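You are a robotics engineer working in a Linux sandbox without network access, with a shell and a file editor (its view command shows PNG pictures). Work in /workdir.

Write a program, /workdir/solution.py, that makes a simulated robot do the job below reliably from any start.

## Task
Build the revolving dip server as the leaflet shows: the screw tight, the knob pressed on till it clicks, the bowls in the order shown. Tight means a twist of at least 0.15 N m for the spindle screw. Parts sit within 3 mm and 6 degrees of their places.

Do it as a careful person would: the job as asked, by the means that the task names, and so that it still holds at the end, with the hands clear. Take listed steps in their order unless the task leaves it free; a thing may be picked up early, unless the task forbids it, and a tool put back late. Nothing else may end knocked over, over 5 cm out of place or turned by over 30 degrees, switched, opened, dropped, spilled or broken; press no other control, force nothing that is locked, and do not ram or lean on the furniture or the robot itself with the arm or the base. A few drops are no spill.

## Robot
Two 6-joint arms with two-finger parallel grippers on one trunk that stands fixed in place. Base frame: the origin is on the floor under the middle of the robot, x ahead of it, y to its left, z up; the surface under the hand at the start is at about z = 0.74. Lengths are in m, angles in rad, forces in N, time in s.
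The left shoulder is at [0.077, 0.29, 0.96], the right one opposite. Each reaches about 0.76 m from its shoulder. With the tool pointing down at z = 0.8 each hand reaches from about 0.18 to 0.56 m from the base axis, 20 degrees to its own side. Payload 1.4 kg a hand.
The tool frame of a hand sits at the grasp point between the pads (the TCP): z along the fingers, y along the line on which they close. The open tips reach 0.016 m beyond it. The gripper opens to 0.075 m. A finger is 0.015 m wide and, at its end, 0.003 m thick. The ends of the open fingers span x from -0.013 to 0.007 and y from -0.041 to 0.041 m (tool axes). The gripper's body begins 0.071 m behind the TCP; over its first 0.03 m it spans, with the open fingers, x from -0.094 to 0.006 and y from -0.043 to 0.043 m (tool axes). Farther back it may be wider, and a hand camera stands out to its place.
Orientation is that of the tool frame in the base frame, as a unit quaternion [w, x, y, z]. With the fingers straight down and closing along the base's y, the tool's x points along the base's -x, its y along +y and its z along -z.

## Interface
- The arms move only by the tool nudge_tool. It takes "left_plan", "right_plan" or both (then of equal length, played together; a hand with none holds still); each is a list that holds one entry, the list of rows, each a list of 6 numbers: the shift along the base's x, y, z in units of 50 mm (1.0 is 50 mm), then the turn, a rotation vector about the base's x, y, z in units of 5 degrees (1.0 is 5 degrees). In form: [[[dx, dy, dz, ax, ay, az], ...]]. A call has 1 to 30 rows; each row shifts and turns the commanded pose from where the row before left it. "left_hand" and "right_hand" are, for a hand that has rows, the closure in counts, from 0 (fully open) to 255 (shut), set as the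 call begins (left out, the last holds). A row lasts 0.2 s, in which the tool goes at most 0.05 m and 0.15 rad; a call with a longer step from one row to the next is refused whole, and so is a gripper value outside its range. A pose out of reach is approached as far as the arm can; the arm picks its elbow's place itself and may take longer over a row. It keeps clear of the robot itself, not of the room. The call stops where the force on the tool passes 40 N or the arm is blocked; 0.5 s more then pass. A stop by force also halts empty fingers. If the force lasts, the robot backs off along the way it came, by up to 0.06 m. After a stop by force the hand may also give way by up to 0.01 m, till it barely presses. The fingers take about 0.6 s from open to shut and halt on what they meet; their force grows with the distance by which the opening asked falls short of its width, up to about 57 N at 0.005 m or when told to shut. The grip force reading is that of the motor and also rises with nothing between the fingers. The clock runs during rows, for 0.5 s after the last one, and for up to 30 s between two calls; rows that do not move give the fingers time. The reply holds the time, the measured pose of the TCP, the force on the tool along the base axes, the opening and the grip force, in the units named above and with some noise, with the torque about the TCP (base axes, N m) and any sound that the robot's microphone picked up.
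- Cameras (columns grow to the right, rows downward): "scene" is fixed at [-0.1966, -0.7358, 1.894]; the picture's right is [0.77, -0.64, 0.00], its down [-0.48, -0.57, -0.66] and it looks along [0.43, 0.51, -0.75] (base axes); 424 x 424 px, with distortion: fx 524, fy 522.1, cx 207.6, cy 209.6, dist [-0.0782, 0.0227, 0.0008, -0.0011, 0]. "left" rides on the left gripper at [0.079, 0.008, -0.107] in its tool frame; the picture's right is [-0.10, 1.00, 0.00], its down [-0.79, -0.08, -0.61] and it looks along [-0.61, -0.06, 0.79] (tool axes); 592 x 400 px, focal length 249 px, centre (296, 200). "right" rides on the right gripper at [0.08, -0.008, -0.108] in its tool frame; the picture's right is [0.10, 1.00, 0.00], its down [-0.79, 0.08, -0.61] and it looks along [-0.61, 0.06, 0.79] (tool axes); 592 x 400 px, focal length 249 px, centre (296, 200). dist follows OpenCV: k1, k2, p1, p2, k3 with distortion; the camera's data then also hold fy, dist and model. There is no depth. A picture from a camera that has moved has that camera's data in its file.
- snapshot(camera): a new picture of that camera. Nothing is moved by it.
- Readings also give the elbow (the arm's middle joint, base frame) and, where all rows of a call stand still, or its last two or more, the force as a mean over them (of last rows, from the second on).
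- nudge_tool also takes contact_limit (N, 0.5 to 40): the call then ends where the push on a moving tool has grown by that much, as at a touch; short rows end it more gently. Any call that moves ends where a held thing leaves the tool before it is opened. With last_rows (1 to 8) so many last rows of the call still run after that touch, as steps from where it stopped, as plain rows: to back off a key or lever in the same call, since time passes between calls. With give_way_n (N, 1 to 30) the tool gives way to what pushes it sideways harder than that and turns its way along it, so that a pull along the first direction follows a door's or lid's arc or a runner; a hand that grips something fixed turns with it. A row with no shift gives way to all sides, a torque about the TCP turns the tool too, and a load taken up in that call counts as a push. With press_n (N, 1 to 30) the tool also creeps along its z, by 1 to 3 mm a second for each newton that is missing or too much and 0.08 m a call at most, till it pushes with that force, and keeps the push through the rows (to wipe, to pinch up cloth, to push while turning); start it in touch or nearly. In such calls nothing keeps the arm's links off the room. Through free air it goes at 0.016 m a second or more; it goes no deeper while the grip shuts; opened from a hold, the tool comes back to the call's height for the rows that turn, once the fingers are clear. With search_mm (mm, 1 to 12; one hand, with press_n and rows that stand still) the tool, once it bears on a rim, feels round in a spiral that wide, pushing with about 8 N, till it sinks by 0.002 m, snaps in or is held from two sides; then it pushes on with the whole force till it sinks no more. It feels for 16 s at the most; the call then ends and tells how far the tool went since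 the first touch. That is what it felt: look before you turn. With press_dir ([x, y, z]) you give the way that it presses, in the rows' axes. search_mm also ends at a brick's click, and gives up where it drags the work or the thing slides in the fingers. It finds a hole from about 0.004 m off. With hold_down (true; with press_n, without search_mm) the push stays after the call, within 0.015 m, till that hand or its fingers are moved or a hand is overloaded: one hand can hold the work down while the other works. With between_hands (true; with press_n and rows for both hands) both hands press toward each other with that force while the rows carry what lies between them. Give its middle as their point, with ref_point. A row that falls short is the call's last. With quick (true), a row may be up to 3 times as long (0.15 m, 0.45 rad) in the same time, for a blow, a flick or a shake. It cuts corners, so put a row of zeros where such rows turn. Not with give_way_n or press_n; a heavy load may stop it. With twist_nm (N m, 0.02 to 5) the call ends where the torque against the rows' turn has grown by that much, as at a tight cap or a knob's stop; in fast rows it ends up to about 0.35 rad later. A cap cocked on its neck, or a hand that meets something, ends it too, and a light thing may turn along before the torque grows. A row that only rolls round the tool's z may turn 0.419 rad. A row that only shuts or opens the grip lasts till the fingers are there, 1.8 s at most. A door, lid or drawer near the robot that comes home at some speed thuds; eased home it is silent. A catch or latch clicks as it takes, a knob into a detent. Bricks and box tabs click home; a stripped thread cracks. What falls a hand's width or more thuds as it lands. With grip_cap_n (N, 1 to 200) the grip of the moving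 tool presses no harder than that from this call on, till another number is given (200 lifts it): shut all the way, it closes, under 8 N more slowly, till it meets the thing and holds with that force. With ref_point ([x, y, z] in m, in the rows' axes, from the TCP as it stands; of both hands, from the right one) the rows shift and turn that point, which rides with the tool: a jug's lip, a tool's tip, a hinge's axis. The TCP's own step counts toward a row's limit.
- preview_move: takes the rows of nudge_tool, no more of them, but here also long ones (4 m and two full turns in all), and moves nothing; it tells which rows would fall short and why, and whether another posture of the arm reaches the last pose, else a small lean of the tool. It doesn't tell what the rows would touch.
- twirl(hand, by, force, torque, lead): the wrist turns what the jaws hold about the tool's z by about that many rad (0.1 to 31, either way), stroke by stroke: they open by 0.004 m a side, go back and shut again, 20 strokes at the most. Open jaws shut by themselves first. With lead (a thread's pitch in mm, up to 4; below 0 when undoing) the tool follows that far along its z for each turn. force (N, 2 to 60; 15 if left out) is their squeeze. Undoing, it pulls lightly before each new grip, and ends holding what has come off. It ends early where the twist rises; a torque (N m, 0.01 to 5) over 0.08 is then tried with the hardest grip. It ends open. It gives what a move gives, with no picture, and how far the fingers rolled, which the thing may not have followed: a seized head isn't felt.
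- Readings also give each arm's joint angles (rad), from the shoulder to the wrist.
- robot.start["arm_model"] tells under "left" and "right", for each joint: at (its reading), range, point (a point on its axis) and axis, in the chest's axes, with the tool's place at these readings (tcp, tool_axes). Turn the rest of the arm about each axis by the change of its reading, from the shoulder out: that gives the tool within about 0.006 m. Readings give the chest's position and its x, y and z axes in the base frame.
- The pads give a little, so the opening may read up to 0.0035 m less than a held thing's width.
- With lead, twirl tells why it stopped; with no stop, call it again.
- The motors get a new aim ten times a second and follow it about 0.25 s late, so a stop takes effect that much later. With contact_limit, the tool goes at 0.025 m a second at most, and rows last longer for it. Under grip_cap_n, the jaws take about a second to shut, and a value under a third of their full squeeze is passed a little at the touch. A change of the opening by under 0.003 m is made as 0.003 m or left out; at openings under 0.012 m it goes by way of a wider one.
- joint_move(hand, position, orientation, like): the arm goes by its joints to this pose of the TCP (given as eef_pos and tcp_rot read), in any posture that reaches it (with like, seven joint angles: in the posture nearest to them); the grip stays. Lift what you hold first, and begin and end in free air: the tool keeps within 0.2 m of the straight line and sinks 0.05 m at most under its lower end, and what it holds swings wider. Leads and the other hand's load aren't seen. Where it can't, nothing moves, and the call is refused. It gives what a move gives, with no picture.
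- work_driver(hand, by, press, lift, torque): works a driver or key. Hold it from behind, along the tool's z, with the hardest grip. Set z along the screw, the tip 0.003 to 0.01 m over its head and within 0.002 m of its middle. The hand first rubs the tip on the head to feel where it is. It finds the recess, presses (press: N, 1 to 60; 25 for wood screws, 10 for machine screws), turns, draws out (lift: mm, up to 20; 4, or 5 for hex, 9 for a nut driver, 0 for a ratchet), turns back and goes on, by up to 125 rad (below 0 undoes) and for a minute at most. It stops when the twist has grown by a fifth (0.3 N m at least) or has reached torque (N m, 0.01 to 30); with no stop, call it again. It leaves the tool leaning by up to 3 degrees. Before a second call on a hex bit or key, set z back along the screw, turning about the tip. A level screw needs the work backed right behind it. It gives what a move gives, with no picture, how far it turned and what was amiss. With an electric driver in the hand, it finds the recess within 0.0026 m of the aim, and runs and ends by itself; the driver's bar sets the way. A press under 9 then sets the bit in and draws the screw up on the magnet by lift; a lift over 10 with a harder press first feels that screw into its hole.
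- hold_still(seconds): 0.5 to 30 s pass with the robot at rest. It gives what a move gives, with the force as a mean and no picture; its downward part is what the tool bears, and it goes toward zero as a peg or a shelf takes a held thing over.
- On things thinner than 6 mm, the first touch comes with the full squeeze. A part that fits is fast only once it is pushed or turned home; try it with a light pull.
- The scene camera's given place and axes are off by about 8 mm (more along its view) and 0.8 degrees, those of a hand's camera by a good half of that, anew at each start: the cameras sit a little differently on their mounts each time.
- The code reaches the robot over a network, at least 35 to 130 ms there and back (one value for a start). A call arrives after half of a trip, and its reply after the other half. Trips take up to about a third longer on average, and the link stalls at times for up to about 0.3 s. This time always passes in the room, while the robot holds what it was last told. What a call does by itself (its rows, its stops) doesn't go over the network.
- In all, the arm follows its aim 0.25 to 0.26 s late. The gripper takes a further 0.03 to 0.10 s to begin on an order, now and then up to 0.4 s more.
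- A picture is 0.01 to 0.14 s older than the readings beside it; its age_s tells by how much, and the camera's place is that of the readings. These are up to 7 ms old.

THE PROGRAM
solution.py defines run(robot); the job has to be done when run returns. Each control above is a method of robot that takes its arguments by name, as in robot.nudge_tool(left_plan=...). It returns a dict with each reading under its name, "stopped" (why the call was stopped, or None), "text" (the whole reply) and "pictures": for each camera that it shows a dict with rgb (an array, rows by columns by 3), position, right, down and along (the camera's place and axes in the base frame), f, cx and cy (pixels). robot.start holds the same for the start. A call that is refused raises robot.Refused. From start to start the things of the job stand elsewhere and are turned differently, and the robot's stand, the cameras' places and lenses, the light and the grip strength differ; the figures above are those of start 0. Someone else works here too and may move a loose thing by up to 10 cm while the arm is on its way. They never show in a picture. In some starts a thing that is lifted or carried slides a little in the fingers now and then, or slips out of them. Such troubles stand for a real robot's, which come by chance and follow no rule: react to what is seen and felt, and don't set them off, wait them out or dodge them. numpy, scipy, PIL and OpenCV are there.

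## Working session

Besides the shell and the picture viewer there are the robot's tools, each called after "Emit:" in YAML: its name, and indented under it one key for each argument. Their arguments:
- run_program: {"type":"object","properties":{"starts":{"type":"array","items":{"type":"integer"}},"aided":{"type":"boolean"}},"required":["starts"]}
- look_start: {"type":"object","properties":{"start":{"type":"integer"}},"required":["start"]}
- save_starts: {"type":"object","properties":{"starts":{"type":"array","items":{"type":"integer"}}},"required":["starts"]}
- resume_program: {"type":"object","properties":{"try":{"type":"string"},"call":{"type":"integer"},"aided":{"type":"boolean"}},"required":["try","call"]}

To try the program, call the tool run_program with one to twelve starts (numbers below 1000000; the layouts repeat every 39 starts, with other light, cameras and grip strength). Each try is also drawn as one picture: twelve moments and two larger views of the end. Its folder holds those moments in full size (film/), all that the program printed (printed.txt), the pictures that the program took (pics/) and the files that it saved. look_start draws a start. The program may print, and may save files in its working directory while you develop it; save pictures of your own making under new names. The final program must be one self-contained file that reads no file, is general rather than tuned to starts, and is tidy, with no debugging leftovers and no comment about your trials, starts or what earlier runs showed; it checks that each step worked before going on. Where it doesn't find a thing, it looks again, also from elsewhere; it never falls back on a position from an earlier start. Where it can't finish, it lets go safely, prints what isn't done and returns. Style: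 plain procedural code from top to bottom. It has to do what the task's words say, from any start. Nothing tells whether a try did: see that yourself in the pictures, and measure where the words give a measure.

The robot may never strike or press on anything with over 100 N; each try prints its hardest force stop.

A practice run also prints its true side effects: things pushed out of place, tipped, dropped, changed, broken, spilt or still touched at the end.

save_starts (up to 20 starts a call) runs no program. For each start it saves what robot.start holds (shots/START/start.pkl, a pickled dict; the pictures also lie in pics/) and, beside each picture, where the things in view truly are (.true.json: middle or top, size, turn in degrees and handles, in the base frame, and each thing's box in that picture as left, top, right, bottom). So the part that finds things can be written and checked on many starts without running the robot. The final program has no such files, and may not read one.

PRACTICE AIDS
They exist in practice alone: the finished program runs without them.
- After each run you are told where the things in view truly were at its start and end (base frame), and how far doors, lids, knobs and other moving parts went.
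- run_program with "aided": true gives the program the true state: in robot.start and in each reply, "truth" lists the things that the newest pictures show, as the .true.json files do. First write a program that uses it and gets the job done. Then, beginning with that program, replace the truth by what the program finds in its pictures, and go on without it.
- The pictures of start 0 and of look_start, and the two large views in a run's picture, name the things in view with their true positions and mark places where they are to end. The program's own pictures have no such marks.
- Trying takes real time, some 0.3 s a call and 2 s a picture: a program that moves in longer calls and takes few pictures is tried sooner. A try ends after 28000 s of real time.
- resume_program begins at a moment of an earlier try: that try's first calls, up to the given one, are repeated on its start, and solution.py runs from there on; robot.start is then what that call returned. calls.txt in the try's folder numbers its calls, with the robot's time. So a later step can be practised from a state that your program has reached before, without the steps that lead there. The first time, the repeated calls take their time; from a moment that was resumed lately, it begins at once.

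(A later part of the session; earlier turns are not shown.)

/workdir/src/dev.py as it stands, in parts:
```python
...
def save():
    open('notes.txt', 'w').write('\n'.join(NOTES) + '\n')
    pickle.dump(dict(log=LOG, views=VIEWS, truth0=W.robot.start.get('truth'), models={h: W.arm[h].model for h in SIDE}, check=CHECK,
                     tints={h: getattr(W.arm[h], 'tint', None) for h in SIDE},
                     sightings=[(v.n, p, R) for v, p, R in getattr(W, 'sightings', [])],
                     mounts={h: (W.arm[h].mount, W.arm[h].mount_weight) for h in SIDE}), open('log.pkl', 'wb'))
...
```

```bash
cd /workdir; wc -l src/a_arm.py src/b_move.py src/c_see.py src/d_cal.py src/e_find.py src/f_plan.py src/g_act.py src/h_job.py; cat src/h_job.py
```

```text
   182 src/a_arm.py
   247 src/b_move.py
   184 src/c_see.py
   186 src/d_cal.py
   338 src/e_find.py
   283 src/f_plan.py
   324 src/g_act.py
   344 src/h_job.py
  2088 total


# ---------------------------------------------------------------- the job

def look_about(hand):
    """Nine pictures of the hand's half of the table; each new search takes them from elsewhere."""
    shift, swing = [(0, 0), (0.04, 0.4), (-0.03, -0.4)][W.searches % 3]
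    views = []
    for x, y, yaw in ((0.18, 0.15, 0), (0.02, 0.15, 0), (-0.14, 0.15, 0), (-0.16, 0.05, -80), (-0.2, 0.28, -80),
                      (-0.21, 0.34, 80), (-0.15, 0.38, 0), (0.02, 0.38, 0), (0.18, 0.38, 0)):
        target = W.middle + [x + shift, (y + shift) * SIDE[hand], 0]
        veer = np.clip((yaw * DEG * SIDE[hand] or swing) - bearing(hand, target), -1.5, 1.5)
        views.append(overlook(hand, target, 0.36, veer))
    return [view for view in views if view]


def list_parts(views, sought=None):
    """Renews the maps and the list of loose parts."""
    map_table(views)
    W.loose, W.stale = take_stock(views, 0.012, sought), False
    name_woods([part for part in W.loose if part.kind == "bowl"])
    for part in W.loose:
        part.seen = None
    known = sum(relief_of(part) for part in W.loose if part.kind != "washer") + near(W.base, 0.115)
    W.clutter = grown(grown(~W.bare & ~grown(known > 0, 0.008), -0.004), 0.004)
    note('stock', [(p.kind, p.p.round(3), 'lies' * int(lies(p))) for p in W.loose])  #D


def calibrate_and_survey():
    """Calibrates both arms on the base and looks over the table; the pictures, or None if the base has moved."""
    first, views = find_base(), []
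    W.middle = W.base
    for hand in sorted(SIDE, key=lambda hand: hand != first):
        if not calibrate_arm(hand, [(0.25, 0, 0), (0.22, 60, 0), (0.22, -60, 0), (0.24, 0, 30), (0.2, -30, 10)]):
            return None
        own = look_about(hand)
        learn_tint(hand, own)
        views += own
    earlier, p, _ = W.sightings[0]
    eye = place_camera(earlier, W.arm[first].model)
    for tilt in (15 * DEG, 30 * DEG):
        view = overlook(first, W.base + 0.02 * UP, 0.25, 0, tilt)
        found = view and fit_base(view, W.base, 0.016)
        note('same base', found and ((found.p - eye[0] - eye[1] @ p) * 1e3).round(1))  #D
        if found and norm(found.p - eye[0] - eye[1] @ p) < 0.006:
            return views
    return None


def get_to_know(robot):
    """Learns where the hands truly are, and finds all parts."""
    begin(robot)
    for _ in range(4):
        views = calibrate_and_survey()
        if views:
            break
    else:
        raise Unfinished("the arms could not be calibrated on the base")
    for view in views:
        develop(view)
    map_table(views)
    note_landmarks(take_stock(views, 0.016))
    update_models()
    W.sightings, W.landmarks = [], []
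    for view in views:
        develop(view)
    list_parts(views)


def search(kind):
    """Looks over the whole table anew."""
    note('SEARCH', kind)  #D
    hands = sorted(SIDE, key=lambda hand: W.arm[hand].parked)
    find_server(hands[0])
    list_parts([view for hand in hands for view in look_about(hand)], kind)
    W.searches += 1


def out_of_reach(p):
    return np.hypot(max(0, apart(p, shoulder("left")) - 0.44), max(0, apart(p, shoulder("right")) - 0.5))


def draw_base_near():
    """Slides the base by its spindle over bare table to where both arms reach it better, if there is such a place."""
    room = elbow_room((W.bare & (W.ground < TABLE + 0.001)) | near(W.base, 0.112))
    apart_from_tall = elbow_room((relief() < 0.772) | near(W.base, 0.105))
    goals = [W.base + shift for shift in lattice(0.18, 0.005) if cell(apart_from_tall, W.base + shift) > 0.125
             and cell(room, np.linspace(W.base, W.base + shift, 20)).min() > 0.105]
    goal = min(goals + [W.base], key=lambda p: out_of_reach(p) + 0.1 * apart(p, W.base))
    note('drag', W.base, goal, out_of_reach(W.base), out_of_reach(goal))  #D
    if out_of_reach(W.base) - out_of_reach(goal) < 0.04:
        return
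    weigh_obstacles()
    point = 0.05 * UP
    ways = [(sum(stance_cost(hand, p + point, 0.022, yaw, tilt) for p in (W.base, goal)), hand, yaw, tilt)
            for hand, yaw, tilt in product(SIDE, YAWS, TILTS[7:])]
    cost, hand, yaw, tilt = min(ways)
    R = attitude(yaw, tilt)
    point -= R @ pad(R)
    if cost == np.inf:
        return
    open_jaws(hand, 0.022)
    travel(hand, W.base + point + 0.05 * UP, R)
    approach(hand, W.base + point + 0.035 * UP, R, 0.01)
    if fit_server(look(hand), 0.02):
        if descend(hand, W.base + point, R, 0.025) and shut_jaws(hand, 0.0136, 40):
            beyond = goal + 0.02 * unit(goal - W.base)
            follow(hand, [(p + point, R) for p in np.linspace(W.base, beyond, 8)[1:]], 0.01)
            follow(hand, [tool_pose(hand)], 0.01)
            W.bare |= near(W.base, 0.112)
            W.base = at_height(tool_pose(hand)[0] - point, TABLE)
            note('dragged', W.base, goal)  #D
        open_jaws(hand, 0.022)
        rise(hand, 0.04)
    find_server(hand)


def choose_move(seat):
    """The next move toward filling a seat, or None. Glides that lie come last."""
    parts = [part for part in W.loose if part.kind == seat.kind and part.wood == seat.wood]
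    if seat.kind == "glide":
        parts = [part for part in parts if not lies(part)] or parts
        for part in parts:
            if lies(part) and not part.ball_seen:
                find_ball(part)
    move = best_move(parts, seat) if parts else None
    if parts and (move is None or move.cost > 38):
        move = clearing_move(move.loose if move else parts[0], seat, move.cost if move else np.inf) or move
    if move is None:
        note('NO WAY', seat.kind, [part.p for part in parts])  #D
        W.empty += [middle_of(part) for part in parts]
        W.stale = True
    return move


def bring(move, seat):
    """Takes a part to a free spot or into its seat. The top hides the server, so the empty hand looks there first."""
    note('move', move.loose.kind, move.hand, '%.1f' % move.cost, move.loose.p.round(3), np.degrees([*angles_of(move.take), *angles_of(move.put), move.grasp.skew]).round(), move.goal and move.goal.p.round(3))  #D
    hand, yaw, is_top = move.hand, angles_of(move.put)[0], move.loose.kind == "top"
    seen = is_top and come_to_seat(hand, seat, move.put)
    if is_top and not seen:
        W.barred.append((hand, place_of(seat), move.put))
        return
    if not take(move):
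        return
    W.heard, lag = [], W.arm[hand].lag
    rise(hand, 0.035 if is_top else 0.018)
    if is_top:
        approach(hand, *tool_pose(hand), 0.005)
    fit_held(look(hand))
    truth('lifted', move.loose.kind, in_hand(hand, tool_pose(hand)))  #D
    R = upright(hand, yaw)
    if move.goal:
        put_down(hand, move.goal, move.put)
    else:
        if is_top:
            seen = travel(hand, seen.p + (KINDS["top"].entry + 0.025) * UP - R @ W.arm[hand].held.p, R) and seen
        else:
            seen = come_to_seat(hand, seat, R)
        if seen and insert(hand, seat, yaw, seen.p):
            leave_in_seat(hand, seat, lag)
        else:
            note('NOT IN', seat.kind)  #D
            W.barred.append((hand, place_of(seat), move.put))
            set_aside(hand)
    if is_top:
        W.arm[hand].lag = lag


def leave_in_seat(hand, seat, lag):
    """Lets go of a part in its seat, after pressing it home if it is the knob, and makes sure that it sits."""
    if seat.kind == "knob":
        press(hand, range(8, 37, 4))
    part = in_hand(hand, tool_pose(hand))
    if seat.kind == "top":
        W.arm[hand].lag, W.base_yaw = lag, np.arctan2(part.R[1, 0], part.R[0, 0])
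        follow(hand, [tool_pose(hand)], 0.005)
    let_go(hand)
    W.fitted.append(seat)
    home = seat.kind != "top" and sits(look(hand), seat)
    truth('released', seat.kind, part)  #D
    if not home:
        check_seats(hand, [seat])


def install(seat):
    """Fits a part in a seat, and starts over where it slips, isn't found or doesn't sit."""
    if is_fitted(seat.kind, seat.offset): return  #D
    checkpoint(seat.kind)  #D
    last_search = W.searches + 7
    for _ in range(36):
        if seat in W.fitted or W.stale and W.searches == last_search:
            break
        if W.stale:
            search(seat.kind)
        move = choose_move(seat)
        try:
            if move:
                bring(move, seat)
        except Slipped:
            place = in_hand(move.hand, tool_pose(move.hand)).p
            note('SLIPPED', seat.kind, place)  #D
            W.arm[move.hand].lag = LAG
            let_go(move.hand)
            if apart(place, place_of(seat)) < 0.02:
                check_seats(move.hand, [seat])
            else:
                W.stale = True
    if seat not in W.fitted:
        raise Unfinished(f"the {seat.wood + ' ' if seat.wood else ''}{seat.kind} could not be fitted")


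def install_all(seats):
    """Fits some parts in their order, then makes sure that they all still sit."""
    if is_fitted('top') and seats[0].kind == 'glide': return  #D
    for _ in range(3):
        for seat in seats:
            install(seat)
        check_seats(min(SIDE, key=lambda hand: W.arm[hand].parked), seats)
        if all(seat in W.fitted for seat in seats):
            return
    raise Unfinished(f"the {seats[0].kind}s did not stay in their places")


PITCH, THREAD = 0.00125, 0.0067  # how far the screw goes down in a turn, and in all


def screw_pose(hand, height, veer, tilt):
    R = attitude(bearing(hand, W.base) + veer, tilt)
    return at_height(W.base, height) - R @ pad(R), R


def tighten(seat):
    """Turns the screw down with the fingers till it holds against their twist twice running; False if it is gone."""
    if getattr(W, 'tight', False): return True  #D
    checkpoint('tighten')  #D
    hand, spec = min(SIDE, key=lambda hand: apart(shoulder(hand), W.base)), KINDS["screw"]
    for sweep, tilt in product(np.radians([90, 75, 60, 45, 30]), np.radians([14, 20, 26, 32])):
        if min(slack(hand, *screw_pose(hand, 0.84, veer, tilt)) for veer in np.linspace(-sweep, sweep, 7)) > 0.04:
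            break
    turns, stops, misses, absent = 0.0, 0, 0, 0
    open_jaws(hand, spec.width)
    while turns < 10 and misses < 5:
        seat.offset = 0, 0, spec.seat - min(PITCH * turns, THREAD)
        height = TABLE + seat.offset[2] + spec.grip[0] - 0.0015
        travel(hand, *screw_pose(hand, height + 0.03, sweep, tilt))
        approach(hand, *screw_pose(hand, height + 0.016, sweep, tilt), 0.01)
        view = look(hand)
        server = fit_server(view) or fit_server(view, 0.02, 36)
        if server is None:
            misses += 1
            find_server(hand)
            continue
        height += server.p[2] - TABLE
        force, limit = (28, {}) if turns <= 4.2 else (200, {"twist_nm": 0.27 if turns < 7 else 0.19})
        poses = [screw_pose(hand, height, veer, tilt) for veer in np.arange(sweep, -sweep - 0.01, -7 * DEG)]
        if descend(hand, *poses[0], 0.0105) and shut_jaws(hand, spec.width, force):
            start = wrap(angles_of(tool_pose(hand)[1])[0] - bearing(hand, W.base))
            follow(hand, poses[1:], **limit)
            stroke = start - wrap(angles_of(tool_pose(hand)[1])[0] - bearing(hand, W.base))
            stops = stops + 1 if "torque" in (W.reply["stopped"] or "") else 0
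            turns += max(stroke / (2 * np.pi), 0.05)
            note('stroke', '%.0f %.2f' % (stroke / DEG, turns), W.reply[hand + '_wrist_torque'], opening(hand), W.reply[hand + '_finger_force'], [(t['yaw'], t['foot_top_z']) for t in true('screw') + true('base')])  #D
        else:
            note('MISSED HEAD', opening(hand), tool_pose(hand)[0] - screw_pose(hand, height, sweep, tilt)[0])  #D
            misses, absent = misses + 1, absent + (opening(hand) < 0.003)
        open_jaws(hand, spec.width)
        rise(hand, 0.025)
        if absent > 1:
            return False
        if stops > 1 and (stroke < 30 * DEG or stops > 3):
            seat.offset = 0, 0, spec.seat - THREAD
            if not sits(look(hand), seat):
                check_seats(hand, [seat])
            if seat not in W.fitted:
                break
            W.tight = True  #D
            return True
    raise Unfinished("the screw did not come tight")


def fasten():
    """Sets the screw in and tightens it; starts over if it has fallen out."""
    for _ in range(3):
        seat = seat_for("screw")
        install(seat)
        seat = [s for s in W.fitted if s.kind == 'screw'][0]  #D
        if tighten(seat):
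            return
        W.fitted.remove(seat)
        W.stale = True
    raise Unfinished("the screw did not stay in the spindle")


def click_knob(seat):
    """Takes hold of the knob again and presses it till it has clicked."""
    if is_fitted('bowl', RECESSES[0]): return  #D
    for _ in range(3):
        if clicked():
            return
        W.fitted.remove(seat)
        move = best_move([loose_part("knob", place_of(seat), np.eye(3))], seat)
        if move and take(move):
            press(move.hand, range(12, 45, 4))
            let_go(move.hand)
        W.fitted.append(seat)
    if not clicked():
        raise Unfinished("the knob did not click")


def build():
    install_all([seat_for("glide", pocket) for pocket in POCKETS] + [seat_for("bush")])
    install(seat_for("top"))
    install(seat_for("washer"))
    fasten()
    knob = seat_for("knob")
    install(knob)
    click_knob(knob)
    install_all([seat_for("bowl", recess, wood) for recess, wood in zip(RECESSES, WOODS)])


def withdraw():
    """Puts down whatever is still held and takes both hands clear."""
    for hand, arm in W.arm.items():
        try:
            if arm.held:
                set_aside(hand)
            if not arm.parked:
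                park(hand)
        except (Unfinished, W.robot.Refused) as trouble:
            open_jaws(hand, 0.06)
            print(f"The {hand} hand has let go but may not be clear: {trouble}.")


def run(robot):
    try:
        get_to_know(robot)
        draw_base_near()
        build()
        print("The dip server is built.")
    except (Unfinished, robot.Refused) as trouble:
        missing = [kind for kind, spec in KINDS.items() if sum(seat.kind == kind for seat in W.fitted) < spec.count]
        print(f"Not done: {trouble}. Still to be fitted: {', '.join(missing) or 'nothing'}.")
    withdraw()
```

```bash
cd /workdir; cat src/b_move.py; cat src/g_act.py
```

```text
# ---------------------------------------------------------------- maps of the table

CELL = 0.0025
GRID_X, GRID_Y = np.arange(0.1, 0.85, CELL), np.arange(-0.65, 0.72, CELL)


def cell(grid, points):
    """Values of a map of the table under points."""
    i = np.clip(((points[..., 0] - GRID_X[0]) / CELL + 0.5).astype(int), 0, len(GRID_X) - 1)
    j = np.clip(((points[..., 1] - GRID_Y[0]) / CELL + 0.5).astype(int), 0, len(GRID_Y) - 1)
    return grid[i, j]


def distances(p):
    return np.hypot(GRID_X[:, None] - p[0], GRID_Y - p[1])


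def near(p, radius):
    return (GRID_X[:, None] - p[0]) ** 2 + (GRID_Y - p[1]) ** 2 < radius ** 2


def disc(radius, inner=-1.0):
    s = np.arange(-int(radius), int(radius) + 1)
    r = np.hypot(s[:, None], s)
    mask = ((r <= radius) & (r > inner)).astype(np.float32)
    return mask / mask.sum()


def average(values, kernel):
    return cv2.filter2D(values.astype(np.float32), -1, kernel, borderType=cv2.BORDER_CONSTANT)


def spread(grid, distance):
    """Each cell takes the highest value within a distance or, below zero, the lowest."""
    kernel = (disc(abs(distance) / CELL + 0.01) > 0).astype(np.uint8)
    return (cv2.dilate if distance > 0 else cv2.erode)(grid.astype(np.float32), kernel)


def grown(mask, distance):
    return spread(mask, distance) > 0


def elbow_room(mask):
    """How far each cell of a mask is from the mask's edge."""
    return cv2.distanceTransform(np.pad(mask, 1).astype(np.uint8), cv2.DIST_L2, 5)[1:-1, 1:-1] * CELL


def circle(radius, z, count=36, x=0.0, y=0.0):
    a = (np.arange(count) + 0.5) * 2 * np.pi / count
    return np.c_[x + radius * np.cos(a), y + radius * np.sin(a), np.full(count, z)]


# ---------------------------------------------------------------- the hand's shape, in tool axes

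CAMERA = np.array([0.079, 0, -0.107])
FINGER_EDGES = [[(-4.8, 0, 15.8), (-17, 0, 3), (-55, 0, -39.5)], [(-4.8, 2.6, 15.8), (-17, 4, 3), (-55, 4, -39.5)],
                [(0, 0, 15.8), (5.8, 0, 15.8), (5.8, 0, -60)],
                [(0, 2.6, 15.8), (5.8, 2.6, 15.8), (5.6, 7.5, -10.7), (5.5, 21.5, -43.5), (6, 30, -62)]]
FINGER_POINTS = np.vstack([np.linspace(a, b, 2 + int(norm(np.subtract(a, b)) / 8))
                           for edge in FINGER_EDGES for a, b in zip(edge, edge[1:])]) / 1000
BODY_POINTS = np.vstack(
    [[(x, y, -0.064) for x in np.linspace(-0.098, 0.012, 9) for y in np.linspace(-0.048, 0.048, 7)],
     [(x, y, z) for x in (-0.098, 0.014) for y in np.linspace(-0.05, 0.05, 7) for z in (-0.08, -0.1, -0.12)]]
    + [circle(r, z, 10, x) for r, z, x in ((0.012, -0.085, 0.079), (0.026, -0.1, 0.079), (0.026, -0.12, 0.085),
                                           (0.018, -0.105, 0.045), (0.055, -0.14, -0.044), (0.05, -0.18, -0.044))])


@lru_cache(64)
def hand_points(width):
    finger = FINGER_POINTS + [0, width / 2, 0]
    return np.vstack([finger, finger * [1, -1, 1], BODY_POINTS])


# ---------------------------------------------------------------- motion

RUN_UP = np.array([0.022, 0.04, 0.04, -0.08, -0.025, 0])  # each joint comes from the side that a descent keeps
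LAG = np.array([3, 14, 5, -7, -5, 0]) / 1000
STIFFNESS = np.array([80, 80, 80, 10, 10, 10])


def send(hand, rows, width=None, **options):
    """One nudge_tool call; rows are shifts in m and turns in rad. False if it ended early."""
    arm = W.arm[hand]
    options[hand + "_plan"] = [[[float(v) for v in np.r_[r[:3] / 0.05, r[3:] / (5 * DEG)]] for r in rows]]
    if width is not None:
        options[hand + "_hand"] = int(round(255 * (1 - np.clip(width / 0.075, 0, 1))))
    W.reply = W.robot.nudge_tool(**options)
    text = W.reply["text"]
    if W.reply["stopped"] or "out of reach" in text:
        arm.command = read_pose(hand)
    else:
        for r in rows:
            arm.command = arm.command[0] + r[:3], turn(r[3:]) @ arm.command[1]
    W.heard += [line for line in text.splitlines() if line.startswith("heard")]
    if arm.held and (opening(hand) < 0.4 * arm.held.gripped or "left the tool" in text):
        raise Slipped(f"the {arm.held.kind} slipped from the fingers")
    return not (W.reply["stopped"] or "robot's body" in text or "leant on" in text)


def still(count):
    return [np.zeros(6)] * count


def rows_to(start, goal, pace):
    shift, spin = goal[0] - start[0], turn_vector(goal[1] @ start[1].T)
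    count = int(max(1, np.ceil(norm(shift) / pace), np.ceil(norm(spin) / 0.125)))
    return [np.r_[shift, spin] / count] * count


def drive(hand, joints, pace=0.04, **options):
    """Commands the arm through sets of joint angles; False if it was stopped."""
    last, rows = W.arm[hand].command, []
    for q in joints:
        goal = forward(hand, np.clip(q, JOINT_LOW - 0.04, JOINT_HIGH + 0.03))
        rows += rows_to(last, goal, pace)
        last = goal
    return all(send(hand, rows[i:i + 30], **options) for i in range(0, len(rows), 30))


def follow(hand, poses, pace=0.04, **options):
    """Moves the tool through true poses; False if it was stopped."""
    return drive(hand, [motor_angles(hand, p, R) + W.arm[hand].lag for p, R in poses], pace, **options)


def sink(hand, depth, pace=0.004):
    """Lowers the tool straight down; False if it was stopped."""
    count = int(np.clip(np.ceil(abs(depth) / pace), 1, 30))
    return send(hand, [np.r_[0, 0, -depth / count, 0, 0, 0]] * count)


def lower(hand, depth):
    """Lowers the tool in short stages till it has gone a depth or is held up."""
    start, stages = tool_pose(hand)[0][2], int(max(1, np.ceil(depth / 0.012)))
    for k in range(1, stages + 1):
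        if not sink(hand, depth / stages) or start - tool_pose(hand)[0][2] < k * depth / stages - 0.006:
            break


def pulled_in(hand, p, R):
    """The place nearest to p, toward the shoulder or else away from it, that the tool reaches."""
    for back in np.r_[np.arange(0, 0.15, 0.004), -np.arange(0, 0.1, 0.004)]:
        q = p - back * heading(bearing(hand, p))
        if slack(hand, q, R) > -0.02:
            return q
    return p


def rise(hand, height):
    """Lifts the tool straight up till it has gained a height, as far as its reach allows."""
    (p, R), aim = tool_pose(hand), 0.0
    for _ in range(3):
        short = p[2] + height - tool_pose(hand)[0][2]
        if short < 0.004:
            break
        follow(hand, [(pulled_in(hand, p + (aim + s * (short + 0.005)) * UP, R), R) for s in (0.5, 1)], 0.009)
        aim += short + 0.005


def back_off(hand):
    """After a stop, draws away from the body if that was in the way, brings all joints into their range, and lifts."""
    for sideways, climb in ((0, 0.005), (0, 0), (0.006, 0), (-0.006, 0)):
        if "robot's body" in W.reply["text"]:
            send(hand, [np.r_[0.012, sideways, climb, 0, 0, 0]] * 4)
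    last, (p, R) = W.arm[hand].command, forward(hand, np.clip(read_angles(hand), JOINT_LOW, JOINT_HIGH))
    step = np.r_[p + 0.015 * UP - last[0], turn_vector(R @ last[1].T)]
    send(hand, [step] + still(1) + [np.r_[0.005 * UP, 0, 0, 0]] * 4, quick=True)


def arc(hand, start, goal, floor):
    """Poses on a way round the shoulder from one pose to another, no lower than floor."""
    ends = []
    for p, R in (start, goal):
        yaw, tilt = angles_of(R)
        side = bearing(hand, p)
        ends.append(np.array([side, apart(p, shoulder(hand)), max(p[2], floor), wrap(yaw - side), tilt]))
    change = ends[1] - ends[0]
    length = norm(change[:3] * [max(ends[0][1], ends[1][1]), 1, 1])
    poses = []
    for s in np.linspace(0, 1, int(max(length / 0.034, norm([change[0] + change[3], change[4]]) / 0.115)) + 2):
        side, r, z, veer, tilt = ends[0] + s * change
        R = attitude(side + veer, tilt)
        poses.append((pulled_in(hand, at_height(shoulder(hand) + r * heading(side), z), R), R))
    return poses


def travel(hand, p, R):
    """Takes the tool to a pose, no higher than it must go to clear all things; False if its way is barred."""
    arm, other = W.arm[hand], "left" if hand == "right" else "right"
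    if not W.arm[other].parked:
        park(other)
    arm.parked = False
    points = hand_points(opening(hand))
    if arm.held:
        points = np.vstack([points, arm.held.p + arm.held.hull @ arm.held.R.T])
    heights = spread(relief(), 0.02) + 0.02
    for _ in range(2):
        start, floor = tool_pose(hand), 0.0
        way = arc(hand, start, (p, R), floor)
        for place, axes in (pose for a, b in zip(way, way[1:]) for pose in (a, ((a[0] + b[0]) / 2, a[1]), b)):
            body = place + points @ axes.T
            floor = max(floor, place[2] + (cell(heights, body) - body[:, 2]).max())
        way = arc(hand, start, (p, R), floor)
        way = way[:1] * (1 + (floor > start[0][2] + 0.005)) + way[1:] + way[-1:] * int(floor > p[2] + 0.005)
        if follow(hand, way + [(pulled_in(hand, p, R), R)], 0.018 if arm.held else 0.04):
            return True
        back_off(hand)
    return False


def park(hand):
    W.arm["left"].parked = W.arm["right"].parked = True
    R = attitude(0.2 * SIDE[hand], 5 * DEG)
    if not any(travel(hand, np.array([x, 0.41 * SIDE[hand], 0.96]), R) for x in (0.28, 0.32)):
        raise Unfinished(f"the {hand} arm is blocked")
    W.arm[hand].parked = True


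def approach(hand, p, R, within):
    """Comes to a pose from above, always the same way, and learns by how much the joints lag."""
    arm, q = W.arm[hand], motor_angles(hand, p, R)
    for gain in (0.9, 0.6, 0.6):
        if not drive(hand, [q + arm.lag - s * RUN_UP for s in (1, 1, 0.65, 0.3, 0, 0)]):
            return False
        lag = arm.lag + gain * (q - inverse(hand, *read_pose(hand))) * [1, 1, 1, 1, 1, 0]
        arm.lag = np.clip(lag, -0.07, 0.07)
        miss = tool_pose(hand)[0] - p
        note('   approach', (rz(bearing(hand, p)).T @ miss * 1e3).round(1))  #D
        if norm(miss * [1, 1, 0.35]) < within:
            break
    return True


def clicked():
    return any("snap" in sound or "click" in sound for sound in W.heard)


def press(hand, forces):
    """Pushes straight down with rising force till a click is heard, then eases off."""
    rest, q = inverse(hand, *W.arm[hand].command), read_angles(hand)
    lever = np.array([forward(hand, q + dq)[0][2] - forward(hand, q)[0][2] for dq in 1e-4 * np.eye(6)]) / 1e-4
    for force in forces:
        if clicked() or not drive(hand, [rest - force * lever / STIFFNESS] * 2, 0.005):
            break
        st(hand, 'press %d' % force)  #D
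    drive(hand, [rest] * 2, 0.01)


# ---------------------------------------------------------------- taking a part and putting it in

# where a part is tried next, in mm along and across the camera's view, if it has not gone in
RETRIES = [(0, 0), (-1, 0), (0, 0), (0, 1.5), (0, -1.5), (1.5, 0), (-2.5, 0), (3, 0)]


def find_server(hand):
    """Looks for the server from above, over a wide span; False if it isn't seen."""
    for distance, veer in ((0.28, 0), (0.36, 40), (0.36, -40), (0.24, 0)):
        view = overlook(hand, W.base + 0.03 * UP, distance, veer * DEG)
        found = view and fit_server(view)
        score = found.score if found else 0.4
        if view and (score > 0.7 or fit_server(view, 0.12, 180, score + 0.1) or found):
            return True
    return False


def forget(part):
    W.loose = [other for other in W.loose if other is not part]


def refind(view, part):
    """A closer fit of a loose part, or None if it isn't there."""
    if part.kind == "top":
        found = fit_top(view, (part.p, part.R), 0.012)
        return found and Bag(kind="top", **vars(found))
    found = max(guesses(view, part.kind, middle_of(part), 0.012, True),
                key=lambda f: f.merit + 0.003 * f.count + 0.1 * alike(f, part, 0.02))
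    note('   refind %.2f %d' % (found.merit, found.count), ((middle_of(found) - middle_of(part)) * 1e3).round(1), np.degrees(lean_of(found.R)).round())  #D
    if found.merit < 0.41 or found.count < 13:
        return None
    return flipped(found) if part.kind != "screw" and lies(found) and found.R[:, 2] @ part.R[:, 2] < 0 else found


def find_ball(part):
    """Looks closely at one end of a lying glide, if a hand can, and turns its axis so that it points to the ball."""
    weigh_obstacles(part)
    point, axis = middle_of(part) + 0.035 * UP, lean_of(part.R)[1]
    yaws = axis + np.array([-30, 0, 30, 150, 180, 210]) * DEG
    ways = sorted((stance_cost(hand, point, 0.022, yaw, tilt) + 12 * np.sin(yaw - axis) ** 2, hand, yaw, tilt)
                  for hand, yaw, tilt in product(SIDE, yaws, (25 * DEG, 35 * DEG)))
    for cost, hand, yaw, tilt in ways[:3]:
        R = attitude(yaw, tilt)
        if cost > 40:
            return
        open_jaws(hand, 0.03)
        view = travel(hand, point - R @ pad(R), R) and approach(hand, point - R @ pad(R), R, 0.01) and look(hand)
        found = view and refind(view, part)
        if not (found and lies(found)):
            continue
        facing = unit(view.eye[0] - middle_of(found)) @ found.R[:, 2]
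        found = flipped(found) if facing < 0 else found
        face = found.p + np.vstack([circle(r, 0.0166, 24) for r in (0.002, 0.004, 0.006, 0.007)]) @ found.R.T
        contrast = sample(hues(view)[2], project(view, face)).std()
        note('   ball %.2f %.3f' % (facing, contrast))  #D
        if abs(facing) > 0.55 and not 0.08 < contrast < 0.12:
            found = found if contrast > 0.1 else flipped(found)
            part.p, part.R, part.ball_seen = found.p, found.R, True
            return


def fit_held(view, sunk=False):
    """Corrects from a picture how the part sits in the fingers. It may have slid down, or swung between them."""
    held, part = W.arm[view.hand].held, in_hand(view.hand, view.grip)
    shape, view = sunk_shape(held.kind) if sunk else KINDS[held.kind].shape, clear_view(view, part)
    pinch = view.grip[0] + view.grip[1] @ held.pinch
    start = at_height(pinch - held.along * part.R[:, 2], part.p[2])
    doubt = [0.0011, 0.0011, 0.0025] + [0.06 if held.kind in ("bush", "screw", "top") else 0.02] * 3
    found = fit(view, shape, (start, part.R), doubt, (3, 2, 2, 1.5))
    searches = [([np.eye(3)], lattice(0.003, 0.001, np.arange(-12, 9) / 1000))]
    if held.kind in ("top", "bowl") and found.score < 0.7:
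        turns = [turn(swing * DEG * view.grip[1][:, 1]) @ turn(spin * DEG * part.R[:, 2])
                 for swing in range(-14, 15) for spin in (range(-10, 11, 2) if held.kind == "top" else [0])]
        searches.append((turns, lattice(0.0015, 0.0015, np.arange(-6, 5, 1.5) / 1000)))
    for turns, shifts in searches:
        poses = [(pinch + R @ (start - pinch), R @ part.R) for R in turns]
        match = np.array([edge_match(view, shape, pose, shifts) for pose in poses])
        i, j = np.unravel_index((match - 2 * np.linalg.norm(shifts * [2, 2, 1], axis=1)).argmax(), match.shape)
        other = fit(view, shape, (poses[i][0] + shifts[j], poses[i][1]), doubt, (3, 2, 2, 1.5))
        found = other if other.score > found.score + 0.12 else found
    note('   held %.2f %d' % (found.score, found.count), ((found.p - part.p) * 1e3).round(1), turn_vector(found.R @ part.R.T).round(3))  #D
    if found.score > 0.45 and found.count >= 15:
        held.p, held.R = view.grip[1].T @ (found.p - view.grip[0]), view.grip[1].T @ found.R


def feel_depth(hand, excess):
    """The camera can't well tell how far off a small held part is; the height at which it has touched down does."""
    held = W.arm[hand].held
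    ray = unit(held.pinch - CAMERA)
    slope = (tool_pose(hand)[1] @ ray)[2]
    if abs(excess) < 0.006 and KINDS[held.kind].radius < 0.02:
        felt = np.clip(held.felt - excess * slope / (slope ** 2 + 0.23), -0.004, 0.004)
        shift = ray * (felt - held.felt)
        held.p, held.pinch, held.felt = held.p + shift, held.pinch + shift, felt


def open_jaws(hand, width):
    W.arm[hand].held = None
    send(hand, still(2), width + PLAY)


def shut_jaws(hand, width, force, spare=0.0):
    """Closes the fingers; True if they stop on something of this width, or wider by no more than spare."""
    for _ in range(2):
        if send(hand, still(3), 0, grip_cap_n=force):
            break
    return -0.005 < opening(hand) - width < 0.003 + spare


def descend(hand, p, R, clearance):
    """Brings the tool exactly over a pose, then straight down to it; False if it didn't get there."""
    if approach(hand, p + clearance * UP, R, 0.0012):
        lower(hand, tool_pose(hand)[0][2] - p[2])
    return norm(tool_pose(hand)[0] - p) < 0.006


def take(move):
    """Grips the part of a move; False if it wasn't as expected, and what is known of it has been corrected."""
    hand, grasp, part, R = move.hand, move.grasp, Bag(**vars(move.grasp.part)), move.take
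    spec, point, gap = KINDS[part.kind], grasp_point(part, grasp), grasp.width + grasp.spare
    clearance = relief_of(part).max() - point[2] + 0.01
    hover = point - R @ pad(R) + (clearance + 0.012) * UP
    open_jaws(hand, gap)
    if not (travel(hand, hover + 0.02 * UP, R) and approach(hand, hover, R, 0.01)):
        W.barred.append((hand, point, R))
        return False
    found = refind(look(hand), part)
    truth('refind', part.kind, found)  #D
    if found is None:
        W.barred.append((hand, point, R))
        W.empty.append(middle_of(part))
        W.stale = True
        return False
    move.loose.p, move.loose.R = found.p, found.R
    swing = wrap(lean_of(found.R)[1] - lean_of(part.R)[1]) if lies(part) else 0.0
    if lies(found) != lies(part) or abs(swing) > 12 * DEG or apart(grasp_point(found, grasp), point) > 0.012:
        move.loose.ball_seen &= alike(found, part, 0.02)
        return False
    point, R = grasp_point(found, grasp), rz(swing) @ R
    taken = descend(hand, point - R @ pad(R), R, clearance) and shut_jaws(hand, grasp.width, spec.force, grasp.spare)
    st(hand, 'shut')  #D
    if not taken:
        note('NOT TAKEN', ((tool_pose(hand)[0] + tool_pose(hand)[1] @ pad(R) - point) * 1e3).round(1), opening(hand))  #D
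        W.barred.append((hand, point, R))
        open_jaws(hand, gap)
        rise(hand, 0.03)
        return False
    p, R = tool_pose(hand)
    pinch, axes = R.T @ (point - p) * [1, 0, 1], R.T @ found.R
    note('   grasp', ((R.T @ (point - p) - pad(R)) * 1e3).round(1))  #D
    for _ in range(2):
        axes = turn(np.cross(axes[:, 2], unit(axes[:, 2] * ([0, 1, 0] if grasp.ends else [1, 0, 1])))) @ axes
    forget(move.loose)
    W.bare |= (relief_of(move.loose) > 0) & (part.kind not in ("washer", "screw"))
    W.arm[hand].held = Bag(kind=part.kind, loose=move.loose, p=pinch - grasp.along * axes[:, 2], R=axes, pinch=pinch,
                           along=grasp.along, width=gap, gripped=opening(hand), felt=0.0,
                           hull=spec.hull - 0.012 * UP * (part.kind == "top"),
                           origin=(Bag(kind=part.kind, p=found.p, R=found.R), attitude(*angles_of(R))))
    return True


def let_go(hand):
    """Opens the fingers, and lifts them clear of the part."""
    spec = KINDS[W.arm[hand].held.kind]
    open_jaws(hand, W.arm[hand].held.width)
    rise(hand, spec.height - spec.grip[0] + 0.018)


def put_down(hand, goal, R):
    """Sets the held part on a free spot, where it counts as loose again."""
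    held, ground = W.arm[hand].held, float(cell(W.ground, middle_of(goal)))
    body = (held.p + KINDS[held.kind].hull @ held.R.T) @ R.T
    p = at_height(goal.p - R @ held.p, ground - body[:, 2].min() - 0.001)
    if not (travel(hand, p + 0.04 * UP, R) and descend(hand, p, R, 0.012)):
        lower(hand, tool_pose(hand)[0][2] - p[2])
    part = in_hand(hand, tool_pose(hand))
    let_go(hand)
    held.loose.p, held.loose.R = at_height(part.p, goal.p[2]), goal.R
    W.loose.append(held.loose)


def set_aside(hand):
    """Stands the held part on the free spot that is easiest to reach, or else puts it back where it came from."""
    held, tilt = W.arm[hand].held, angles_of(upright(hand, 0))[1]
    weigh_obstacles()
    ways = [(stance_cost(hand, spot + held.along * UP, held.width, yaw, tilt), yaw, tuple(spot))
            for spot in free_spots(Bag(kind=held.kind, R=np.eye(3))) for yaw in YAWS if held.kind != "top"]
    cost, yaw, spot = min(ways, default=(np.inf, 0, None))
    if cost < 25:
        put_down(hand, Bag(kind=held.kind, p=np.array(spot), R=np.eye(3)), attitude(yaw, tilt))
    else:
        put_down(hand, *held.origin)


def upright(hand, yaw):
    """The attitude at a yaw in which the held part stands upright."""
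    axis = W.arm[hand].held.R[:, 2]
    return attitude(yaw, np.clip(np.arctan2(-axis[0], -axis[2]), TILTS[0] - TILT_STEP, TILTS[-1] + TILT_STEP))


def sight_seat(hand, seat, close=False, sunk=False):
    """Looks from where the hand is; the seat's place, or None if it isn't seen. Close by, a top or a bowl hides it."""
    view = look(hand)
    if W.arm[hand].held:
        fit_held(view, sunk)
    server = None if close and seat.kind in ("top", "bowl") else fit_server(view) or fit_server(view, 0.02, 15)
    return server and Bag(p=server.p + server.R @ seat.offset)


def come_to_seat(hand, seat, R):
    """Takes the hand close over a seat; the seat's place as seen from there, or None."""
    spec = KINDS[seat.kind]
    for _ in range(3):
        p = place_of(seat) + (spec.entry + spec.grip[0] + 0.025) * UP - R @ pad(R)
        seen = travel(hand, p + 0.015 * UP, R) and approach(hand, p, R, 0.005) and sight_seat(hand, seat)
        if seen or not find_server(hand):
            return seen
    return None


def insert(hand, seat, yaw, goal):
    """Lowers the held part into its seat, trying round about if it is held up; False if it never went in."""
    spec, held, tilt = KINDS[seat.kind], W.arm[hand].held, angles_of(upright(hand, yaw))[1]
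    # a part that touches down slides away from the camera, by so many mm
    drift = 1.2 if seat.kind in ("washer", "bowl") else np.sin(tilt)
    for along, across in RETRIES:
        offset = rz(yaw) @ [(along - drift) / 1000, across / 1000, spec.entry + 0.006]
        for _ in range(4):
            R = upright(hand, yaw)
            if angles_of(R)[1] > max(tilt + 8 * DEG, 40 * DEG):
                return False  # it has turned so far in the fingers that the camera would come down on the server
            approach(hand, goal + offset - R @ held.p, R, 0.001)
            seen = sight_seat(hand, seat, close=True)
            goal, part = seen.p if seen else goal, in_hand(hand, tool_pose(hand))
            truth('hover', seat.kind, part, goal)  #D
            if apart(part.p, goal + offset) < 0.0013 and part.R[2, 2] > np.cos(3 * DEG):
                break
        if apart(part.p, goal + offset) > 0.005:
            return False
        lower(hand, part.p[2] - goal[2] + 0.003)
        st(hand, 'lowered')  #D
        seen = sight_seat(hand, seat, close=True, sunk=True)
        goal = seen.p if seen else goal
        truth('lowered', seat.kind, in_hand(hand, tool_pose(hand)), goal)  #D
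        part = in_hand(hand, tool_pose(hand))
        height = part.p[2] - goal[2]
        if seat.kind in ("bush", "top") and 0.006 < height < spec.entry - 0.009 and apart(part.p, goal) < 0.005:
            lower(hand, height)  # it binds while it is held, and slides the rest of the way once it is let go
            return True
        home = height < np.clip(0.76 * spec.entry, 0.0045, 0.0072)
        feel_depth(hand, height - (0.0005 if home else spec.entry))
        leeway = {"washer": 0.0022, "bowl": 0.003 if height > 0.0025 else 0.005}.get(seat.kind, 0.005)
        if home and apart(in_hand(hand, tool_pose(hand)).p, goal) < leeway:
            return True
        rise(hand, spec.entry + 0.008 - height)
        if seat.kind == "screw" and apart(part.p, goal + offset) > 0.004:
            return False  # it has been levered round in the fingers and has to be taken anew
        seen = seat.kind == "bowl" and come_to_seat(hand, seat, upright(hand, yaw))  # the top may have turned
        goal = seen.p if seen else goal
    return False


def sits(view, seat):
    """Whether a picture shows a part home in its seat."""
    if seat.kind == "top":
        server = fit_server(view, 0.012, 36)
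        return bool(server) and abs(server.p[2] - TABLE) < 0.006 and server.R[2, 2] > np.cos(3 * DEG)
    part = Bag(kind=seat.kind, p=place_of(seat), R=np.eye(3))
    server = fit_server(behind(view, [part])) or fit_server(behind(view, [part]), 0.02, 15)
    if not server:
        return False
    p, view = server.p + server.R @ seat.offset, clear_view(view, part)
    found = fit(view, sunk_shape(seat.kind), (p, server.R), [0.001, 0.001, 0.002, 0.03, 0.03, 0.03], (3, 2, 1.5))
    if seat.kind == "bowl":
        askew = fit(view, sunk_shape("bowl"), (p, server.R), [0.002, 0.002, 0.002, 0.15, 0.15, 0.03], (4, 3, 2, 1.5))
        found = askew if askew.score > found.score else found
    colour = colour_match(view, seat.kind, (found.p, found.R))[0]
    note('   sits %.2f %d %.2f' % (found.score, found.count, colour), ((found.p - p) * 1e3).round(1), turn_vector(found.R @ server.R.T).round(3))  #D
    sharp = found.score > 0.82 and found.count >= 24
    there = sharp or found.score > 0.5 and (colour > 0.25 or seat.kind in ("screw", "knob"))
    straight = found.R[:, 2] @ server.R[:, 2] > np.cos((3 if seat.kind == "bowl" else 5) * DEG)
    return there and straight and apart(found.p, p) < 0.003 and abs(found.p[2] - p[2]) < 0.004


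def level_top(hand, seat):
    """Looks at the top and, as long as it hangs askew on the bush, pushes its hub down with both fingertips."""
    for force in (16, 24, 32):
        view, home = overlook(hand, W.base + 0.03 * UP, 0.24), place_of(seat)
        fits = [fit_top(view, (home + z * UP, np.eye(3)), 0.008) for z in (0, 0.007, 0.014, 0.021) if view]
        top = max(filter(None, fits), key=lambda found: found.score, default=None)
        note('   level', top and ('%.2f' % top.score, ((top.p - home) * 1e3).round(1), np.degrees(lean_of(top.R)).round(1)), [(t['tilt'], t['foot_top_z']) for t in true('top')])  #D
        if not top or apart(top.p, home) > 0.01 or top.p[2] < home[2] + 0.003 and lean_of(top.R)[0] < 1.7 * DEG:
            return
        weigh_obstacles()
        hub = KINDS["top"].height * UP
        _, yaw, tilt = min((stance_cost(hand, home + hub + 0.006 * UP, 0.028, yaw, tilt), yaw, tilt)
                           for yaw, tilt in product(YAWS, TILTS[8:]))
        R = attitude(yaw, tilt)
        p = top.p + top.R @ hub - R @ FINGER[3]
        open_jaws(hand, 0.028 - PLAY)
        if travel(hand, p + 0.03 * UP, R) and descend(hand, p, R, 0.008):
            press(hand, range(4, force + 1, 4))
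        rise(hand, 0.03)
        open_jaws(hand, 0.036)


def check_seats(hand, seats):
    """Looks at the server from above, if need be from several sides, and notes which of some seats have their parts."""
    doubtful = seats
    W.fitted += [seat for seat in seats if seat not in W.fitted]
    if seats[0].kind == "top":
        level_top(hand, seats[0])
    for distance, veer in ((0.24, 0), (0.2, 60), (0.2, -60)):
        view = overlook(hand, W.base + 0.03 * UP, distance, veer * DEG)
        doubtful = [seat for seat in doubtful if not (view and sits(view, seat))]
        if not doubtful:
            return
        if veer == 0 and not (view and fit_server(view)):
            find_server(hand)
    note('EMPTY', [(seat.kind, np.round(seat.offset, 3)) for seat in doubtful])  #D
    W.fitted = [seat for seat in W.fitted if seat not in doubtful]
    W.stale = True
```

```bash
cd /workdir; sed -n '745,812p' runs/046_start2051/calls.txt | cut -c1-260; python3 - <<'E'
from PIL import Image
import glob
n=['812_right','823_right','828_right','832_right','838_right','847_right','854_left','859_left','864_left']
ims=[Image.open(f'runs/046_start2051/pics/{k}.png').convert('RGB') for k in n]
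w,h=ims[0].size
M=Image.new('RGB',(w*3,h*3))
for i,im in enumerate(ims): M.paste(im,((i%3)*w,(i//3)*h))
M.save('/tmp/m2051.png')
E
```

```text
745 1159.2 s nudge_tool
746 1160.3 s nudge_tool
747 1161.6 s nudge_tool
748 1162.6 s nudge_tool
749 1163.4 s nudge_tool
750 1163.4 s snapshot
751 1164.8 s nudge_tool
752 1168.9 s nudge_tool
753 1172.7 s nudge_tool
754 1174.4 s nudge_tool
755 1175.2 s nudge_tool
756 1175.2 s snapshot
757 1177.0 s nudge_tool
758 1178.7 s nudge_tool
759 1180.5 s nudge_tool
760 1181.7 s nudge_tool
761 1182.9 s nudge_tool
762 1184.0 s nudge_tool
763 1185.4 s nudge_tool
764 1186.5 s nudge_tool
765 1187.9 s nudge_tool
766 1188.6 s nudge_tool
767 1188.7 s snapshot
768 1195.2 s nudge_tool
769 1197.2 s nudge_tool
770 1198.9 s nudge_tool
771 1199.7 s nudge_tool
772 1199.7 s snapshot
773 1201.5 s nudge_tool
774 1203.2 s nudge_tool
775 1204.0 s nudge_tool
776 1204.0 s snapshot
777 1205.2 s nudge_tool
778 1206.4 s nudge_tool
779 1207.5 s nudge_tool
780 1208.7 s nudge_tool
781 1209.4 s nudge_tool
782 1209.5 s snapshot
783 1213.1 s nudge_tool
784 1215.2 s nudge_tool
785 1217.8 s nudge_tool
786 1219.1 s nudge_tool
787 1220.2 s nudge_tool
788 1221.8 s nudge_tool
789 1223.1 s nudge_tool
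790 1223.9 s nudge_tool
791 1223.9 s snapshot
792 1225.4 s nudge_tool
793 1230.4 s nudge_tool
794 1234.6 s nudge_tool
795 1236.3 s nudge_tool
796 1237.0 s nudge_tool
797 1237.1 s snapshot
798 1238.2 s nudge_tool
799 1240.2 s nudge_tool
800 1241.9 s nudge_tool
801 1242.7 s nudge_tool
802 1242.7 s snapshot
803 1243.8 s nudge_tool
804 1246.8 s nudge_tool
805 1248.5 s nudge_tool
806 1249.3 s nudge_tool
807 1249.3 s snapshot
808 1253.5 s nudge_tool
```

View /tmp/m2051.png

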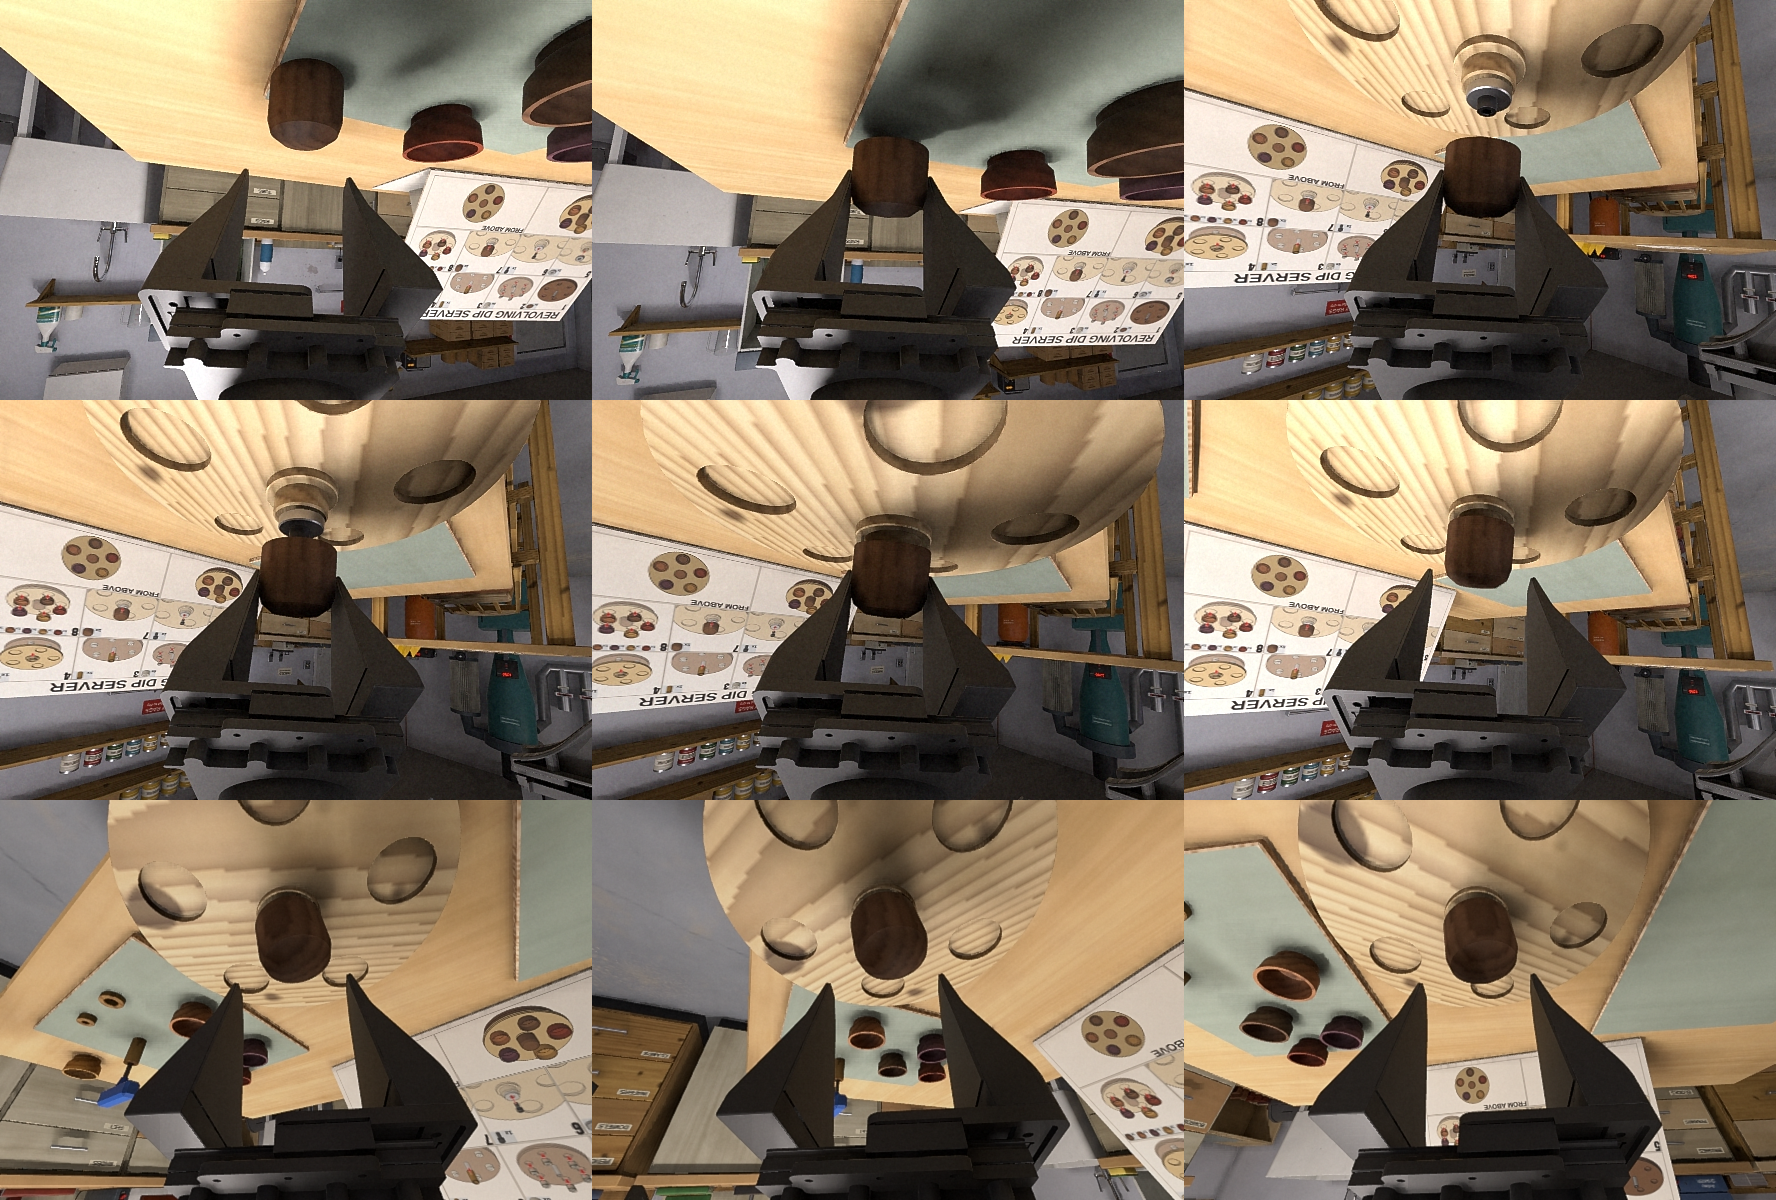

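```bash
cd /workdir; python3 - <<'E'
from PIL import Image, ImageDraw
import glob
ims=[]
for s in (2044,2045,2046,2050):
    fs=sorted(glob.glob(f'runs/046_start{s}/pics/*.png'),key=lambda f:int(f.split('/')[-1].split('_')[0]))
    film=sorted(glob.glob(f'runs/046_start{s}/film/*.png'))
    a=Image.open(fs[-1]).convert('RGB'); b=Image.open(film[-1]).convert('RGB')
    ImageDraw.Draw(a).text((5,5),f'{s} '+fs[-1].split('/')[-1],fill=(255,0,0))
    ims.append((a,b))
M=Image.new('RGB',(592+640,400*4))
for i,(a,b) in enumerate(ims):
    M.paste(a,(0,400*i)); M.paste(b,(592,400*i))
M.save('/tmp/ends.png')
E
```

```text
(no output)
```

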